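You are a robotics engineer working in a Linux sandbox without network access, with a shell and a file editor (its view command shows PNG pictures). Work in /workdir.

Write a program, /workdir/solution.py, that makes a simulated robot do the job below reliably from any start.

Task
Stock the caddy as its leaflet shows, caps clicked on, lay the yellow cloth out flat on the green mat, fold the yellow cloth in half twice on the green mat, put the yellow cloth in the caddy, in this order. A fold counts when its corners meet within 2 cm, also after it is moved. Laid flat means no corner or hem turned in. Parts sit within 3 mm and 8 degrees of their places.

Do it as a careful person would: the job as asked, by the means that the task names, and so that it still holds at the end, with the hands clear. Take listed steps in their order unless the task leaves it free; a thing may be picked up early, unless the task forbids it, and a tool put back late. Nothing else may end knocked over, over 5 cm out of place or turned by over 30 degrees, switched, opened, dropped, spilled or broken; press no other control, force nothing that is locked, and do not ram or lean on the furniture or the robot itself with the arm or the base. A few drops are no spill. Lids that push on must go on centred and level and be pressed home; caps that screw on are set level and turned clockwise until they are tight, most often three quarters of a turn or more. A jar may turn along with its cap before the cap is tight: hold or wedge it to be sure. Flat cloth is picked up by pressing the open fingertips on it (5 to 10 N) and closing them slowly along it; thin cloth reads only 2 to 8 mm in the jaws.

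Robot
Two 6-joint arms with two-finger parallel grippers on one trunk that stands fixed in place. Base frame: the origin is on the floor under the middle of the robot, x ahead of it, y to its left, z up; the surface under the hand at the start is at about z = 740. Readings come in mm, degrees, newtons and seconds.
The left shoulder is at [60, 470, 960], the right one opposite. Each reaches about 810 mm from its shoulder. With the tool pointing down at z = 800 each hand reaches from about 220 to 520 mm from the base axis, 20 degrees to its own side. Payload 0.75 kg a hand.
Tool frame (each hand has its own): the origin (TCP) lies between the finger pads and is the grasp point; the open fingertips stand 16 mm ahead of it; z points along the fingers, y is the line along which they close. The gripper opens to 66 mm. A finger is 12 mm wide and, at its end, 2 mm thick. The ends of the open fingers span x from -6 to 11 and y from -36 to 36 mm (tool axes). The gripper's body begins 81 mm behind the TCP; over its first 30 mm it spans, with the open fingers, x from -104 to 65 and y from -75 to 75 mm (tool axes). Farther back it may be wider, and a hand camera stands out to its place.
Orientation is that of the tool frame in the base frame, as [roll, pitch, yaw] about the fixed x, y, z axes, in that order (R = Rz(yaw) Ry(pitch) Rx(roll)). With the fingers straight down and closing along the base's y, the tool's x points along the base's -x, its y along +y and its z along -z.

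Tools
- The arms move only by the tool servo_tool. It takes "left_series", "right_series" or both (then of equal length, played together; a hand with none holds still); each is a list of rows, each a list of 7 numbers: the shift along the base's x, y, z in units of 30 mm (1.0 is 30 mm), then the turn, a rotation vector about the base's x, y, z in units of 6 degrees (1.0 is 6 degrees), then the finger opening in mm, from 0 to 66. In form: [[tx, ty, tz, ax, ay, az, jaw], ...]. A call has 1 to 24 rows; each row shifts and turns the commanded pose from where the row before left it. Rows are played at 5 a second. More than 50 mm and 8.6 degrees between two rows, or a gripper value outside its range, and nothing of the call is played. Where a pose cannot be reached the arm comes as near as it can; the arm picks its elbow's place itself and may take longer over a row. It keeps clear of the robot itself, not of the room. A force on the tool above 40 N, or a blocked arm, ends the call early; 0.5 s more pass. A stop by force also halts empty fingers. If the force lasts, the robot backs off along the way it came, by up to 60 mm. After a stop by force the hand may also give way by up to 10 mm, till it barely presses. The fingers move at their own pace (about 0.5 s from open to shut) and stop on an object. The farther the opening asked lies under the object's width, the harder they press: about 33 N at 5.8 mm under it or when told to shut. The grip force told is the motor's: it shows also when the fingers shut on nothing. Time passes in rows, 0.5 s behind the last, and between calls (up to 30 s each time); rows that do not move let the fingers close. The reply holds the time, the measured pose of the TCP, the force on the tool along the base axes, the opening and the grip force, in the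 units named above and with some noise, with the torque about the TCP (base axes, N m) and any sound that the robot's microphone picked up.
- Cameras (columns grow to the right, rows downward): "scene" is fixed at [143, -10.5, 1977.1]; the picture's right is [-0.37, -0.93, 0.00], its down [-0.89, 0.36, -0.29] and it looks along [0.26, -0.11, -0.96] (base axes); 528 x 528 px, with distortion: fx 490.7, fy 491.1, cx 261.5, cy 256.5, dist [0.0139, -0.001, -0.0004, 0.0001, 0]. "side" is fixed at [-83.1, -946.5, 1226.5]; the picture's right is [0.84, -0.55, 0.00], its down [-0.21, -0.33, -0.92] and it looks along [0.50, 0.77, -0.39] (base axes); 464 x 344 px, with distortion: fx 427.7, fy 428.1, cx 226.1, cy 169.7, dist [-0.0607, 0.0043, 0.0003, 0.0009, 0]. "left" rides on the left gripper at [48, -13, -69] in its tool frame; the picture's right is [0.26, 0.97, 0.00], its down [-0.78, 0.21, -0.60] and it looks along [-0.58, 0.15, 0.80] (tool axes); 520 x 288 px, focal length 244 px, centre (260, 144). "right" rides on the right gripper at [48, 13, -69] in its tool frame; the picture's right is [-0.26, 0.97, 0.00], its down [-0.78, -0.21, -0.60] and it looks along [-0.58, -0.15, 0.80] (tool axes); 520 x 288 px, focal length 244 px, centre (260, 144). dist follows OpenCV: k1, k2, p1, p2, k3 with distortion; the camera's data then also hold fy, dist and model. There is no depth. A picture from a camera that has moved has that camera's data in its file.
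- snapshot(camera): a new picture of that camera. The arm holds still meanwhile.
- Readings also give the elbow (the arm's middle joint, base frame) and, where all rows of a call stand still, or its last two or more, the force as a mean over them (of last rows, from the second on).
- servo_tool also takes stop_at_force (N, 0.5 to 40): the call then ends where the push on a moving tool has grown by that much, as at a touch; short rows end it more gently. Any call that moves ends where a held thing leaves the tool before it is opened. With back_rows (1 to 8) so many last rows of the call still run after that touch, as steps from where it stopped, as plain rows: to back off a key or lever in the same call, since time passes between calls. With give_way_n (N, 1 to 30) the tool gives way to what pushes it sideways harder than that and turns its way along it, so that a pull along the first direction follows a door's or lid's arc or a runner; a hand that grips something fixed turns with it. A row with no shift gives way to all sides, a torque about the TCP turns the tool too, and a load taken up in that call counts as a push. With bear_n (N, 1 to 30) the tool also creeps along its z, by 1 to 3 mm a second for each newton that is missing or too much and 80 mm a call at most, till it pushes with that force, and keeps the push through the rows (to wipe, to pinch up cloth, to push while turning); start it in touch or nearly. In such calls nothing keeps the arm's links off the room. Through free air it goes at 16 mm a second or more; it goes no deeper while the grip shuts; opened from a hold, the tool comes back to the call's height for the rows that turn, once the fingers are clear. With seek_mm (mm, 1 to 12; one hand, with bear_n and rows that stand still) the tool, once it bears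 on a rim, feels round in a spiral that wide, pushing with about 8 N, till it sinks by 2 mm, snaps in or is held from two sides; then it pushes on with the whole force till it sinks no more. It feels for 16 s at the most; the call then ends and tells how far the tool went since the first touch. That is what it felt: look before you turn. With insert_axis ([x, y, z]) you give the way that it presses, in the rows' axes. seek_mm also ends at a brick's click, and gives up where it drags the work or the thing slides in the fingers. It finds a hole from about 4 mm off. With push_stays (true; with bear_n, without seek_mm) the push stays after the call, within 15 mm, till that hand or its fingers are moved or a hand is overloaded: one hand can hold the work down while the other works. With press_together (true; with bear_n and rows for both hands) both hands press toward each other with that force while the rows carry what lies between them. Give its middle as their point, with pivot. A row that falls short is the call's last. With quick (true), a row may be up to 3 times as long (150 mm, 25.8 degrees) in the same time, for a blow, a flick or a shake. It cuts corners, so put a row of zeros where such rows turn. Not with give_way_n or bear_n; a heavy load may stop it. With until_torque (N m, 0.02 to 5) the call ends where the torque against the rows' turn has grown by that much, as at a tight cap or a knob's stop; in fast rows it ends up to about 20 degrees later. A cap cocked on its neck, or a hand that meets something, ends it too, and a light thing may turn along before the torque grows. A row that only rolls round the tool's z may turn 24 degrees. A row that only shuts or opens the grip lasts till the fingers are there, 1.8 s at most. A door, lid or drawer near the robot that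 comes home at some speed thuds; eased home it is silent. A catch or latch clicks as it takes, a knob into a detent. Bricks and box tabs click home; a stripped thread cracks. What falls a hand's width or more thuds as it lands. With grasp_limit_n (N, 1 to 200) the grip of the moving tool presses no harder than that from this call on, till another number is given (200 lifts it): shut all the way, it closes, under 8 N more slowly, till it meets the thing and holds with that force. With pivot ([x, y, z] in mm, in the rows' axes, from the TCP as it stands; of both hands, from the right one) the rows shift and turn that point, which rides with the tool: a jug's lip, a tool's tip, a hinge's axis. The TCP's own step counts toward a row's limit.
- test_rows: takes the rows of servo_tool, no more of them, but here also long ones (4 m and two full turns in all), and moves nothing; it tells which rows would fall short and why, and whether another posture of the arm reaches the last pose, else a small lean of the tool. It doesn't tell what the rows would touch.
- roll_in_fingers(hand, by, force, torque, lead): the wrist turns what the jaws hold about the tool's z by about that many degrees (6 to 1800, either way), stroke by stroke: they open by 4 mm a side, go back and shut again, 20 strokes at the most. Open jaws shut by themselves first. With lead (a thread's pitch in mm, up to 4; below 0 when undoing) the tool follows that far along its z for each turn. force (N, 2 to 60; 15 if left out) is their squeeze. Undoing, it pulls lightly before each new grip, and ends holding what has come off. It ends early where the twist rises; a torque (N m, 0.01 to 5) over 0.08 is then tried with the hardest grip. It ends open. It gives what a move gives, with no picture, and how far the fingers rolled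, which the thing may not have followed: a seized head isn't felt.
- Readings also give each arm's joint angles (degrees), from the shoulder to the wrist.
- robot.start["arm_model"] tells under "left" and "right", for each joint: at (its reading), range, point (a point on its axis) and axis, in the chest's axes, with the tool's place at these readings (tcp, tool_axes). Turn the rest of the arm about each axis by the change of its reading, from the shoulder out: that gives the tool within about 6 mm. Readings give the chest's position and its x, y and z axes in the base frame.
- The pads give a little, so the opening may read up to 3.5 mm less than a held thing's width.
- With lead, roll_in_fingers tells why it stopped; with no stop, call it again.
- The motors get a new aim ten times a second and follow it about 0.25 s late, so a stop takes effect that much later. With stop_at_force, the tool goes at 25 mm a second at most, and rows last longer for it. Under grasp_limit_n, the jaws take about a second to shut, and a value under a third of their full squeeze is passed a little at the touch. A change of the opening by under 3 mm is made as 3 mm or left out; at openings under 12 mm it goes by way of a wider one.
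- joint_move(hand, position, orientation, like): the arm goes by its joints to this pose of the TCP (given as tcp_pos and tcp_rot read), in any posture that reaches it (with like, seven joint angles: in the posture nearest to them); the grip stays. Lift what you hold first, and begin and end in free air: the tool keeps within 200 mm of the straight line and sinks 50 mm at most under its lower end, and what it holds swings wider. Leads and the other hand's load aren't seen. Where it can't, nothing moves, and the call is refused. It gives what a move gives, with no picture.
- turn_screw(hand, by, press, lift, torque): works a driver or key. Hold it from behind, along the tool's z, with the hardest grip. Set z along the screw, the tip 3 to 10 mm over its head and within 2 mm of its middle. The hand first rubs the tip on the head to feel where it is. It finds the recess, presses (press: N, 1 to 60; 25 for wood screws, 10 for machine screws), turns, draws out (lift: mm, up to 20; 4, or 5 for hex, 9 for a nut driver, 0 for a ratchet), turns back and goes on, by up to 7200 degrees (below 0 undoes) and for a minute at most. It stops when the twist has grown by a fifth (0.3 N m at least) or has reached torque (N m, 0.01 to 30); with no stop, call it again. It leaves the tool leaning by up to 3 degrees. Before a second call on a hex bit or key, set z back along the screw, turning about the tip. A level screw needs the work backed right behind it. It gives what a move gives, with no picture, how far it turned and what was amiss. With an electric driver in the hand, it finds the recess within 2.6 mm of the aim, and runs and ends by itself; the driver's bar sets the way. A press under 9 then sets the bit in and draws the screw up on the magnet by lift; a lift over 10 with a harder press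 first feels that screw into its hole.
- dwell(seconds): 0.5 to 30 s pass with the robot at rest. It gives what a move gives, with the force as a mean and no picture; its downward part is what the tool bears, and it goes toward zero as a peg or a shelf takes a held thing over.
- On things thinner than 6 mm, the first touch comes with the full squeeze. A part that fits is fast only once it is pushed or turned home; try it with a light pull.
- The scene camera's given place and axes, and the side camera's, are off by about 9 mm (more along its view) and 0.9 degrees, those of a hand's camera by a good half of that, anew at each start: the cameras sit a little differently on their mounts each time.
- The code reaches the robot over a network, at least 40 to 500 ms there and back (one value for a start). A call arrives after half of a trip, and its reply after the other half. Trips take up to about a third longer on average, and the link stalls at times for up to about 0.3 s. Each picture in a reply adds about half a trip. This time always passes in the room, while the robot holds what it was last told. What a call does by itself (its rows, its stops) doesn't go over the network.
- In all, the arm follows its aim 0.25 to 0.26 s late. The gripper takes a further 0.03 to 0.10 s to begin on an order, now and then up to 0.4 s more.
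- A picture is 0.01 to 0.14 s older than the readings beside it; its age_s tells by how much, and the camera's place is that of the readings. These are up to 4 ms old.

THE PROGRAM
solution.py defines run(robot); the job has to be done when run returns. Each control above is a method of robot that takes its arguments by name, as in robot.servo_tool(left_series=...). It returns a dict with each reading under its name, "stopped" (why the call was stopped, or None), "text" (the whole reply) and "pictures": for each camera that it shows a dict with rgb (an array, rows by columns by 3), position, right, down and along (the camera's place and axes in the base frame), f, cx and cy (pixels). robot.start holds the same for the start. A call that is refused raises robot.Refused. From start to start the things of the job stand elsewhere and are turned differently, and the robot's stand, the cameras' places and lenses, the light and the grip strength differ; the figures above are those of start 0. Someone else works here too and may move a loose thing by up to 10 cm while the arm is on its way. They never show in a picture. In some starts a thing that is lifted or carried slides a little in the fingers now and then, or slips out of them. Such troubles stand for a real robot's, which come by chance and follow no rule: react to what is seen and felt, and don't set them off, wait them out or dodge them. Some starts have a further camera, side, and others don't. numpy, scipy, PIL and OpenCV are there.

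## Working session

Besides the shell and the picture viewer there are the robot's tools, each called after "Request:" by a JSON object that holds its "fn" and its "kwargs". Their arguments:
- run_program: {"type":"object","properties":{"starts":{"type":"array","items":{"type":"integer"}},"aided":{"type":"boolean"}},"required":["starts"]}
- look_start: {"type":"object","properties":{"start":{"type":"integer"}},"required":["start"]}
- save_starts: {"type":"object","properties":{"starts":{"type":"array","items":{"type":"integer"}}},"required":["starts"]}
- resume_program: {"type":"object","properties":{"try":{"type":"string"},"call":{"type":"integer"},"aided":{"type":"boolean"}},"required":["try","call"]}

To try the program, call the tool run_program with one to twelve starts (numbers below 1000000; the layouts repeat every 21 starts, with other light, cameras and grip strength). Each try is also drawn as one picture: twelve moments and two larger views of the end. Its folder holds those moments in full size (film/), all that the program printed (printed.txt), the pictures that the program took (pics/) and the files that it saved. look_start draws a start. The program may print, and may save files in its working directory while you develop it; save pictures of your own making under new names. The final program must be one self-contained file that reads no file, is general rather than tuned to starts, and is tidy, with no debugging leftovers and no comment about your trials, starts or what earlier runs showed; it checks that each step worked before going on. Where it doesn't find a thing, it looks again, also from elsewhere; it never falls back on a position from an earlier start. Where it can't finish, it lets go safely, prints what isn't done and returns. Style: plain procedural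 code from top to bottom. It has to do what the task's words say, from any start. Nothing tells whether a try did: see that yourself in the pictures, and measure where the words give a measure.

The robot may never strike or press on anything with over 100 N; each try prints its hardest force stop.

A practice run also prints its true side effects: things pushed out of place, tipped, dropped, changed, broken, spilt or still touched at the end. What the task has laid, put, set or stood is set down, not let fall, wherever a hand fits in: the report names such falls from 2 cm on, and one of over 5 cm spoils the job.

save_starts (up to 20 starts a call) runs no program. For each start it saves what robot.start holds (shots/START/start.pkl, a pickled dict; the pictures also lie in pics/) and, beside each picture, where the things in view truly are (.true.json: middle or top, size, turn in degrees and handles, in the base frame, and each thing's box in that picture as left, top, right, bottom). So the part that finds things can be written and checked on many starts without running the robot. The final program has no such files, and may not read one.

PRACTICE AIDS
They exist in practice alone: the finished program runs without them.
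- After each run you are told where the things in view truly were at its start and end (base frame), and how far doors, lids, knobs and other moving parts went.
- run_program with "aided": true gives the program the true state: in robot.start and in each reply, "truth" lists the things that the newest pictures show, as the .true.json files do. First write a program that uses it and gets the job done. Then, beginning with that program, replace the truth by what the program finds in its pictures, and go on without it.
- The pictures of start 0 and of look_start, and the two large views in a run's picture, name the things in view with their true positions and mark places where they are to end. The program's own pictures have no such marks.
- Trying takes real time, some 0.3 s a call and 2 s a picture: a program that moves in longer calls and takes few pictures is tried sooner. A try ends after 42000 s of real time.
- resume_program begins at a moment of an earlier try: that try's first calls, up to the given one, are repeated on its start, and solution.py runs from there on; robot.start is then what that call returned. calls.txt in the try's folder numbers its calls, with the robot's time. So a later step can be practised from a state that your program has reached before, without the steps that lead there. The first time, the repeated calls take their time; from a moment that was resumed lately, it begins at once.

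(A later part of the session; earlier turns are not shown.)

```bash
cd /workdir && ls && wc -l src/*.py
```

```text
b.sh
build.py
cal1.pkl
cal1.py
cal2.py
cal3.py
cq.py
cr.py
cs.py
cv.py
dev.py
devlog.py
e1.py
e2.py
e3.py
e4.py
e5.py
e6.py
e7.py
ed.py
err.txt
exp
fake.py
final.py
fing.py
fing2.py
flat.pkl
fold1.pkl
fz.py
kc.py
kz.py
lint.py
lv.py
m2.py
mkcal.py
mont.py
ms.py
nf.py
offl.py
ov.py
pads.pkl
padviews.pkl
pics
pol.py
reg.py
replay.py
rs.py
runs
sh.py
shots
solution.py
src
src_050
src_053
src_059
src_062
start0
strip.py
surveys.pkl
t1.py
t10.py
t11.py
t12.py
t13.py
t14.py
t15.py
t16.py
t17.py
t18.py
t19.py
t2.py
t20.py
t21.py
t22.py
t23.py
t24.py
t25.py
t26.py
t27.py
t28.py
t29.py
t3.py
t30.py
t31.py
t32.py
t33.py
t34.py
t4.py
t40.py
t41.py
t42.py
t43.py
t44.py
t45.py
t46.py
t47.py
t48.py
t49.py
t5.py
t50.py
t51.py
t52.py
t53.py
t54.py
t55.py
t56.py
t57.py
t58.py
t59.py
t6.py
t60.py
t61.py
t62.py
t63.py
t64.py
t65.py
t66.py
t67.py
t68.py
t69.py
t7.py
t70.py
t71.py
t72.py
t73.py
t74.py
t75.py
t76.py
t77.py
t78.py
t79.py
t8.py
t80.py
t81.py
t82.py
t83.py
t84.py
t85.py
t86.py
t87.py
t88.py
t89.py
t9.py
t90.py
t91.py
t92.py
t93.py
t94.py
t95.py
t96.py
t97.py
t98.py
two.sh
v
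v.sh
   275 src/calib.py
    81 src/cam.py
   340 src/cloth.py
   522 src/fold.py
   106 src/kin.py
    49 src/main.py
   175 src/motion.py
   205 src/parts.py
   498 src/stock.py
    77 src/survey.py
  2328 total
```

```bash
cd /workdir && cat src/head.txt src/main.py src/kin.py
```

```text
"""Stocks the cleaning caddy, then lays the cloth out flat, folds it twice and puts it in the caddy.

Both arms and their cameras are first calibrated on the caddy. Each part is found by its colours and outline, and is
steered into its seat under the eye of both hand cameras. The cloth is lifted and laid down until its outline is a
square with sharp corners. Each fold is looked at before the next step, and one that is askew is done anew.
"""


# ---------------------------------------------------------------- the job

def prepare():
    """Finds the caddy, calibrates both arms and the scene camera on it, and finds the parts."""
    S["aside"] = plan_aside(look("scene")["t"])
    for unsure, needed in ((135, 3), (210, 3), (330, 2)):
        first_sight(overview(), (520.0, -150.0, 0.0), 330)
        views = []
        for hand in ("right", "left"):
            seen, fitting = calibrate(hand, unsure * (hand == "right"))
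            if fitting < needed:
                break
            views += seen + survey(hand)
            swing({hand: PARKED[hand]})
        else:
            S["leaflet"] = S["caddy"][0] + 158
            learn_scene()
            return note_parts(views)
    raise Stuck("the caddy was not found")


def draw_back():
    """Sets down whatever a hand still holds, and takes both hands clear."""
    for hand in HANDS:
        if reading(hand, "grasp_force") > 3 and reading(hand, "gripper_width") > SHUT + 0.6:
            p, R = tool_pose(hand)
            go(hand, (at(p, TABLE + 25), R), step=10, stop_at_force=10)
            still([hand], [min(reading(hand, "gripper_width") + 20, OPEN)])
        rise(hand, 930)
    swing(PARKED, OPEN)


def run(robot):
    begin(robot)
    try:
        prepare()
        for name in PROFILES:
            stock(name)
        rise("right", 930)
        stow_cloth()
        print("The caddy is stocked, and the cloth lies folded in it.")
    except Stuck as problem:
        left_over = [name for name in PROFILES if name not in S["seated"]] + ["cloth"]
        print(f"Not finished: {problem}. Still to be put in the caddy: {', '.join(left_over)}.")
    try:
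        draw_back()
    except Stuck as problem:
        print(f"The hands could not be drawn back: {problem}.")
from itertools import product

import numpy as np
import cv2
from scipy import ndimage
from scipy.optimize import least_squares
from scipy.spatial.transform import Rotation

# Lengths are in mm and angles in degrees. A pose is a pair (position, rotation matrix).

HANDS = ("left", "right")
LEFTWARD = {"left": 1, "right": -1}
TABLE = 740.0
UP = np.array([0.0, 0.0, 1.0])
SHOULDER = {"left": np.array([60.0, 470.0, 960.0]), "right": np.array([60.0, -470.0, 960.0])}
UPPER_ARM = np.array([59.55, 0.0, 300.0])
FOREARM = 300.0
HAND_LENGTH = 199.7
FLANGE_TO_TOOL = np.array([[0.0, 0, 1], [0, 1, 0], [-1, 0, 0]])
JOINT_LOW = np.array([-170, -100, 20, -170, -100, -170])
JOINT_HIGH = np.array([170, 67, 172, 170, 122, 170])
OPEN = 66.0
TIP = 16.0

S = {}  # what the program knows at the moment: readings, commands, calibration, places of things


# ---------------------------------------------------------------- geometry and kinematics

def unit(v):
    return np.asarray(v, float) / max(np.linalg.norm(v), 1e-9)


def wrap(angle):
    return (angle + 180.0) % 360.0 - 180.0


def heading(v):
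    return np.degrees(np.arctan2(v[1], v[0]))


def towards(angle):
    return np.array([np.cos(np.radians(angle)), np.sin(np.radians(angle)), 0.0])


def at(xy, z):
    return np.array([xy[0], xy[1], z], float)


def turn(vector):
    return cv2.Rodrigues(np.radians(np.asarray(vector, float)))[0]


def turn_vector(R):
    return Rotation.from_matrix(R).as_rotvec(degrees=True)


def tool_frame(azimuth, lean, roll=0.0):
    """Fingers leaning from straight down towards azimuth; without roll they close along a level line."""
    return turn([0, 0, azimuth]) @ turn([0, -lean, 0]) @ turn([0, 0, roll]) @ np.diag([-1.0, 1, -1])


def chain(hand, q):
    """Axes of the six joints, a point on each, and the tool's pose."""
    R = turn([0, 0, q[0]])
    axes = [UP, R[:, 1], R[:, 1]]
    elbow = SHOULDER[hand] + R @ turn([0, q[1], 0]) @ UPPER_ARM
    R = R @ turn([0, q[1] + q[2] - 90, 0])
    wrist = elbow + FOREARM * R[:, 0]
    axes.append(R[:, 0])
    R = R @ turn([q[3], 0, 0])
    axes.append(R[:, 1])
    R = R @ turn([0, q[4], 0]) @ turn([q[5], 0, 0])
    axes.append(R[:, 0])
    points = [SHOULDER[hand], SHOULDER[hand], elbow, wrist, wrist, wrist]
    return np.array(axes), np.array(points), (wrist + HAND_LENGTH * R[:, 0], R @ FLANGE_TO_TOOL)


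def joints_for(hand, pose, near=None):
    """Joint angles for a pose, elbow up, with the wrist turned nearest to `near`."""
    p, R = pose
    d = p - HAND_LENGTH * R[:, 2] - SHOULDER[hand]
    upper, span = np.linalg.norm(UPPER_ARM), np.linalg.norm(d)
    rise = np.degrees(np.arctan2(d[2], np.hypot(d[0], d[1])))
    at_shoulder = np.degrees(np.arccos(np.clip((upper**2 + span**2 - FOREARM**2) / (2 * upper * span), -1, 1)))
    at_wrist = np.degrees(np.arccos(np.clip((FOREARM**2 + span**2 - upper**2) / (2 * FOREARM * span), -1, 1)))
    q0 = heading(d)
    q1 = np.degrees(np.arctan2(UPPER_ARM[2], UPPER_ARM[0])) - rise - at_shoulder
    q2 = at_wrist - rise + 90 - q1
    M = (turn([0, 0, q0]) @ turn([0, at_wrist - rise, 0])).T @ R @ FLANGE_TO_TOOL.T
    q3, q5 = np.degrees([np.arctan2(M[1, 0], -M[2, 0]), np.arctan2(M[0, 1], M[0, 2])])
    q4 = np.degrees(np.arccos(np.clip(M[0, 0], -1, 1)))
    options = [np.array([q0, q1, q2, q3, q4, q5]), np.array([q0, q1, q2, q3 + 180, -q4, q5 + 180])]
    if near is None:
        options[1][3:] = wrap(options[1][3:])
        return min(options, key=lambda q: abs(q[3]))
    return min((near + wrap(q - near) for q in options), key=lambda q: np.abs(q - near).sum())


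def within_limits(hand, q):
    read = q - S["model"][hand][:6]
    return bool(np.all(read >= JOINT_LOW) and np.all(read <= JOINT_HIGH))


def blend(a, b, s):
    return a[0] + s * (b[0] - a[0]), turn(s * turn_vector(b[1] @ a[1].T)) @ a[1]
```

```bash
cd /workdir && cat src/cloth.py
```

```text
# ---------------------------------------------------------------- seeing the cloth

SIDE = 294.0
CELL = 1.5
HEAPED, FLAT = (2, 12, 24, 36), (2,)  # the heights at which the cloth is looked for


def learn_scene():
    """Puts the scene camera right on the caddy, and finds the mat's front edge with it."""
    raw = overview()
    fits = [fitted_to_caddy(view, (6, 4, 2.5)) for view in aimed_at_caddy(raw, 2.5, 3)]
    view = max(fits, key=lambda fit: len(fit[1][0]))[0]
    S["model"]["scene"] = np.r_[turn_vector(raw["R"].T @ view["R"]), raw["R"].T @ (view["t"] - raw["t"])]
    learn_colour_cast("scene", [view])
    xs, ys = S["caddy"][0] + np.arange(-330, -140), S["caddy"][1] + np.arange(-100, 400, 20)
    places = np.dstack([*np.meshgrid(xs, ys), np.full((len(ys), len(xs)), TABLE)])
    mat = ndimage.minimum_filter1d(sample(mat_colour(view), project(view, places)) > 0.5, 9)
    S["front"] = np.percentile([xs[row.argmax()] - 4 for row in mat if row.any()], 30)
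    dbg("scene", S["model"]["scene"], [len(f[1][0]) for f in fits], S["front"], S["caddy"])


def on_mat(depth, aside):
    """The place on the mat so far behind its front edge and so far left of the caddy's middle."""
    return np.array([S["front"] + depth, S["caddy"][1] + aside, TABLE])


def over_mat(places):
    return (np.abs(places - on_mat(300, 240))[..., :2] < (300, 430)).all(-1)


def largest_patch(cells):
    labels = ndimage.label(cells)[0]
    return labels == 1 + np.argmax(np.bincount(labels.ravel(), minlength=2)[1:])


def cloth_chart(views, middle, heights, reach=330):
    """The table seen from above round a place: which cells hold the cloth, and where the first cell lies.

    A cell holds it if, at one of the heights, no view shows the mat there and one shows cloth; two must higher up."""
    steps = np.arange(-reach, reach, CELL)
    places = np.dstack([*np.meshgrid(middle[0] + steps, middle[1] + steps), np.full((len(steps),) * 2, TABLE)])
    maps = [np.dstack([(1 + colour_map(view, colour)) * view["free"] for colour in ("cloth", "mat")]).astype(np.float32)
            for view in views]
    cloth = 0
    for height in heights:
        seen = np.sort([cv2.remap(both, project(view, places + height * UP).astype(np.float32), None, cv2.INTER_LINEAR) - 1
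                        for view, both in zip(views, maps)], 0)[-2:]
        agreed = seen[-1 if height == heights[0] else 0, ..., 0]
        cloth = np.maximum(cloth, np.minimum(agreed, 1 - seen[-1, ..., 1]))
    cells = ndimage.binary_closing((cloth > 0.35) & over_mat(places), iterations=2)
    return ndimage.binary_fill_holes(largest_patch(cells)), places[0, 0]


def depth_map(chart):
    """A function that tells how far points lie inside the cloth's outline."""
    depth = CELL * (ndimage.distance_transform_edt(chart[0]) - ndimage.distance_transform_edt(~chart[0]))
    return lambda points: sample(depth, (points - chart[1])[..., :2] / CELL, -99.0)


def area_of(chart):
    """The cloth's outline as a share of its whole area."""
    return chart[0].sum() * (CELL / SIDE)**2


def middle_of(chart):
    return chart[1] + CELL * at(ndimage.center_of_mass(chart[0])[::-1], 0)


def outline_of(chart):
    """Points 2 mm apart round the cloth, anticlockwise."""
    contour = max(cv2.findContours(chart[0].astype(np.uint8), cv2.RETR_EXTERNAL, cv2.CHAIN_APPROX_NONE)[0], key=len)
    points = chart[1] + CELL * np.c_[ndimage.gaussian_filter1d(contour[::-1, 0] + 0.0, 1, axis=0, mode="wrap"), np.zeros(len(contour))]
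    way = np.r_[0, np.cumsum(np.linalg.norm(np.diff(points, axis=0), axis=1))]
    return np.column_stack([np.interp(np.arange(0, way[-1], 2), way, column) for column in points.T])


def tips_of(outline):
    """The outline's points that stick out: index, and how unlike a clean corner each is."""
    def arms(reach):
        return [(np.roll(outline, k, 0) - outline) / np.linalg.norm(np.roll(outline, k, 0) - outline, axis=1)[:, None]
                for k in (-reach, reach)]

    angles = [np.degrees(np.arctan2(np.cross(a, b)[:, 2], (a * b).sum(1))) % 360 for a, b in map(arms, (7, 14, 26))]
    sharpness = (angles[0] + angles[1]) / 2
    found = np.flatnonzero((sharpness == ndimage.minimum_filter1d(sharpness, 25, mode="wrap")) & (sharpness < 166))
    return [(i, np.mean([max(angle[i] - 97, 0.6 * (87 - angle[i]), 0) for angle in angles])) for i in found]


def rectangle_of(outline):
    """The corners, anticlockwise, of the four straight sides that fit an outline, and how far each lies off it."""
    corners = np.c_[cv2.boxPoints(cv2.minAreaRect(outline[:, :2].astype(np.float32))), np.full(4, TABLE)]
    corners = corners[np.argsort([heading(corner - corners.mean(0)) for corner in corners])]
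    for width in (25, 8):
        lines = []
        for a, b in zip(corners, np.roll(corners, -1, 0)):
            share, off = (outline - a) @ (b - a) / np.sum((b - a)**2), np.cross(unit(b - a), outline - a)[:, 2]
            near = (np.abs(share - 0.5) < 0.44) & (np.abs(off) < width)
            slope, start = np.polyfit(share[near], off[near], 1) if near.sum() > 15 else (0, 0)
            ends = [[*(end + by * np.cross(UP, unit(b - a)))[:2], 1] for end, by in ((a, start), (b, start + slope))]
            lines.append(np.cross(*ends))
        meets = np.cross(np.roll(lines, 1, 0), lines)
        corners = np.c_[meets[:, :2] / meets[:, 2:], np.full(4, TABLE)]
    rim = np.vstack([np.linspace(a, b, 60, endpoint=False) for a, b in zip(corners, np.roll(corners, -1, 0))])
    gaps = np.linalg.norm(rim[:, None] - outline, axis=2)
    return corners, max(gaps.min(1).max(), gaps.min(0).max())


def sides_of(corners):
    return np.linalg.norm(np.roll(corners, -1, 0) - corners, axis=1)


def overlook(hand, middle):
    """The cost and pose for a hand's camera to have the whole cloth in view between the fingers, from its own side."""
    camera, options = camera_in_tool(hand), []
    for azimuth in range(26, 111, 14):
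        for lean in range(-8, 21, 7):
            for distance in (400, 450, 500):
                R = tool_frame(-azimuth * LEFTWARD[hand], lean)
                aim = middle - R @ [30, 24 * LEFTWARD[hand], 0]
                pose = pose_with(camera["t"] + distance * camera["R"][:, 2], aim, R)
                options.append((strain(hand, pose) + abs(azimuth - 82) / 5 + abs(lean) / 3 + abs(distance - 480) / 12, pose))
    return min(options, key=lambda option: option[0])


def find_cloth():
    """Looks at the cloth with the scene camera and the hands' cameras. Returns the views and its middle."""
    views = [overview()]
    for search in (None, on_mat(200, 300), on_mat(170, 0), on_mat(200, 560)):
        if search is not None:
            hand = "left" if search[1] > S["caddy"][1] + 100 else "right"
            swing({other: PARKED[other] for other in HANDS if other != hand})
            views = [look_from(hand, overlook(hand, search)[1]), look("scene")]
        chart = cloth_chart(views, on_mat(250, 270), (10,), 520)
        for last in (False, True):
            if area_of(chart) > 0.05:
                aimed = middle_of(chart)
                options = {hand: overlook(hand, aimed) for hand in HANDS}
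                hands = [hand for hand in HANDS if options[hand][0] < 150]
                swing({hand: options[hand][1] if hand in hands else PARKED[hand] for hand in HANDS}, OPEN)
                views += [look(hand) for hand in hands]
                chart = cloth_chart(views, aimed, (10,))
                if area_of(chart) > 0.05 and (last or np.linalg.norm(middle_of(chart) - aimed) < 14):
                    return views, middle_of(chart)
    raise Stuck("the cloth is nowhere to be seen")


def shows_cloth(places):
    """The share of these places at which the scene camera sees the cloth."""
    view = look("scene")
    return sample(colour_map(view, "cloth"), project(view, places)).mean()


def has_moved(views, middle, hands):
    """True if these hands' cameras now see bare mat where the views showed the cloth."""
    before = ndimage.binary_erosion(cloth_chart(views, middle, HEAPED)[0], iterations=7)
    now = cloth_chart(views + [look(hand) for hand in hands], middle, HEAPED)[0]
    dbg("lost", round((before & ~now).sum() * CELL**2))
    return (before & ~now).sum() * CELL**2 > 400


# ---------------------------------------------------------------- handling the cloth

FINGERTIP = np.array([5.0, 0, TIP])
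PINCH_OPENING = 50.0
SHUT = 1.0  # the opening asked for on cloth: a harder squeeze would crease it
GRIPPER, SHUT_GRIPPER = (np.vstack(gripper_pieces(opening)) for opening in (PINCH_OPENING, 9))
LEVEL_HOLD = {hand: tool_frame(-87 * side, 6) for hand, side in LEFTWARD.items()}  # for an edge held from left to right


def tip_pose(place, azimuth, lean):
    """The pose that puts the lowest part of the fingers' ends at a place."""
    return pose_with(FINGERTIP + [np.clip(lean / 3, -5, 5), 0, 0], place, tool_frame(azimuth, lean))


def tip_of(hand):
    p, R = tool_pose(hand)
    return p + R @ FINGERTIP


def holds(hand):
    return SHUT + 0.6 < reading(hand, "gripper_width") < 25


def effort(hand, pose, gripper=GRIPPER):
    """How awkward a pose is for an arm, and how near the stocked caddy: 0 when easy, over 100 when out of the question."""
    cost = strain(hand, pose) + 6 * max(0, joints_at(hand, pose)[1] - 63)
    return cost if cost > 100 else cost + 12 * max(0, 10 - clearance(gripper @ pose[1].T + pose[0]))


def stance(hand, places, azimuth, gripper=SHUT_GRIPPER):
    """How awkward it is to have the fingertips at these places with this azimuth, and the best lean for it."""
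    return min((lean / 4 + max(effort(hand, tip_pose(place, azimuth, lean), gripper) for place in places), lean)
               for lean in range(0, 41, 5))


def peer_at(target, direction):
    """A close look at a place, as nearly along a direction as an arm can manage."""
    options = []
    for hand, azimuth, lean, distance in product(HANDS, range(-120, 1, 15), range(-35, 26, 10), (230, 290, 350)):
        camera, R = camera_in_tool(hand), tool_frame(azimuth, lean)
        pose = pose_with(camera["t"] + distance * camera["R"][:, 2], target, R)
        off_line = np.linalg.norm(R @ camera["R"][:, 2] - unit(direction))
        options.append((70 * off_line + distance / 8 + effort(hand, pose), hand, pose))
    _, hand, pose = min(options, key=lambda option: option[0])
    dbg("  peer", hand, round(_), pose[0].round(), (pose[1] @ camera_in_tool(hand)["R"][:, 2]).round(1))
    swing({other: PARKED[other] for other in HANDS if other != hand})
    swing({hand: shifted(pose, 40 * UP)}, OPEN)
    go(hand, pose, rest=1)
    view = look(hand)
    lift_off([hand], 40)
    return view


def keep_apart(poses):
    """True if the two grippers keep clear of each other at these poses."""
    clouds = [GRIPPER[::3] @ R.T + p for p, R in poses.values()]
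    return np.linalg.norm(clouds[0][:, None] - clouds[1], axis=2).min() > 45


def hover(poses, opening):
    return swing({hand: shifted(pose, 110 * UP) for hand, pose in poses.items()}, opening)


def touch_down(poses, force):
    """Brings the fingertips down on the cloth and has them bear on it. False if something was in the way."""
    return all(follow({hand: [shifted(pose, height * UP)] for hand, pose in poses.items()}, step=26)
               for height in (28, 10, 1)) and press(poses, force)


def lift_off(hands, by=110):
    follow({hand: [shifted(tool_pose(hand), by * UP)] for hand in hands}, step=30)


def close_on_cloth(hands):
    """Closes the fingers slowly and gently. True if all these hands then hold something."""
    jaws = np.arange(SHUT, max(S["jaw"][hand] for hand in hands) - 3, 4)[::-1]
    send({hand: np.array([[*(-0.004 * UP), 0, 0, 0, jaw] for jaw in jaws]) for hand in hands}, grasp_limit_n=12)
    still(hands, [SHUT] * 2)
    dbg("pinch", [(h, tip_of(h), reading(h, "gripper_width")) for h in hands])
    return all(holds(hand) for hand in hands)


def pinch(poses, force=7):
    """Presses the open fingertips on the cloth at these poses and closes them along it. True if all hold it."""
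    return touch_down(poses, force) and close_on_cloth(poses)


def shift_with_fingers(hand, shift, jaws, **options):
    """Shifts the tool evenly, keeping its push, while the fingers go through these openings."""
    pose, q = tool_pose(hand), true_joints(hand)
    shares = np.linspace(0, 1, len(jaws) + 1)[1:]
    rows = rows_for(hand, [joints_at(hand, shifted(pose, share * shift), q) for share in shares], S["push"][hand])
    rows[:, 6], S["jaw"][hand] = jaws, jaws[-1]
    send({hand: rows}, **options)


def let_go(hands, opening=34, rise=110):
    """Opens the fingers and draws them back along their own line."""
    still(hands, np.linspace(12, opening, 4))
    follow({hand: [shifted(tool_pose(hand), -25 * tool_pose(hand)[1][:, 2])] for hand in hands}, step=14)
    lift_off(hands, rise)


def slide(strokes, force=6):
    """Presses shut fingertips on the cloth and draws it along. A stroke is a list of places for a hand."""
    starts = {}
    for hand, stroke in strokes.items():
        (cost, lean), azimuth = min((stance(hand, stroke, radial(hand, stroke[0]) + by), radial(hand, stroke[0]) + by)
                                    for by in (0, 25, -25, 50, -50))
        if cost < 150:
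            starts[hand] = tip_pose(stroke[0], azimuth, lean)
    if starts and hover(starts, 0):
        if touch_down(starts, force):
            follow({hand: [shifted(tool_pose(hand), place - strokes[hand][0]) for place in strokes[hand][1:]] for hand in starts},
                   step=8, push=-force * UP)
            dbg("slid", [(h, tip_of(h) - strokes[h][-1]) for h in starts])
        lift_off(starts)


def held_line():
    """The middle of the line between both hands' fingertips, the yaw square to it, and half its length."""
    left, right = tip_of("left"), tip_of("right")
    return (left + right) / 2, wrap(heading(left - right) - 90), np.linalg.norm(left - right) / 2


def stretch():
    """Draws the hands apart until the cloth between them holds them back."""
    for step in range(16):
        _, yaw, before = held_line()
        done = follow({hand: [shifted(tool_pose(hand), 7 * side * towards(yaw + 90))] for hand, side in LEFTWARD.items()})
        half = held_line()[2]
        if not done or step and half - before < 4.5 or half > 0.62 * SIDE:
            break
    dbg("stretched", step, round(2 * half))


def carried(hand, place, R):
    """A pose with the fingertips at a place, tipped away from the shoulder as far as the arm's reach asks."""
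    across = np.cross(towards(radial(hand, place)), UP)
    for by in range(0, 60, 2):
        pose = pose_with(FINGERTIP, place, turn(by * across) @ R)
        if wrist_span(hand, pose) < 578:
            break
    return pose


def line_poses(middle, yaw, half, frames=LEVEL_HOLD):
    """Poses for both hands at the ends of a line (its middle, the yaw square to it, half its length), tipped clear of each other."""
    for by in range(0, 46, 3):
        poses = {hand: carried(hand, middle + side * half * towards(yaw + 90), turn(-side * by * towards(yaw)) @ frames[hand])
                 for hand, side in LEFTWARD.items()}
        if keep_apart(poses):
            break
    return poses


def carry(stations, step=28):
    """Leads both hands through stations, each of which has a pose for either."""
    return follow({hand: [station[hand] for station in stations] for hand in HANDS}, step=step)


def trail(end, direction, length, tilt=0, run_up=0):
    """The way, with the fingers' tilt, that lays down what hangs so far from the fingertips and ends at a place.

    Over the run-up only the hem touches and is drawn along."""
    return [(end - back * direction + height * UP, share * tilt) for back, height, share in (
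        (1.1 * length + run_up, length + 25, 0), (1.08 * length + run_up, length, 0), (0.88 * length, 0.82 * length, 0.3),
        (0.45 * length, 0.34 * length + 8, 0.8), (0.18 * length, 0.1 * length + 16, 1), (0, 20, 1))]


def set_down(hands):
    """Lowers whatever these hands hold of the cloth onto the mat, and lets go."""
    for hand in hands:
        if holds(hand):
            tip, goal = tip_of(hand), on_mat(150, 280 + 70 * LEFTWARD[hand])
            if tip[2] > TABLE + 30:
                go(hand, *[carried(hand, at(goal, z), tool_frame(radial(hand, goal), 0)) for z in (max(tip[2], TABLE + 150), TABLE + 35)], step=28)
        let_go([hand])
        swing({hand: PARKED[hand]}, OPEN)
```

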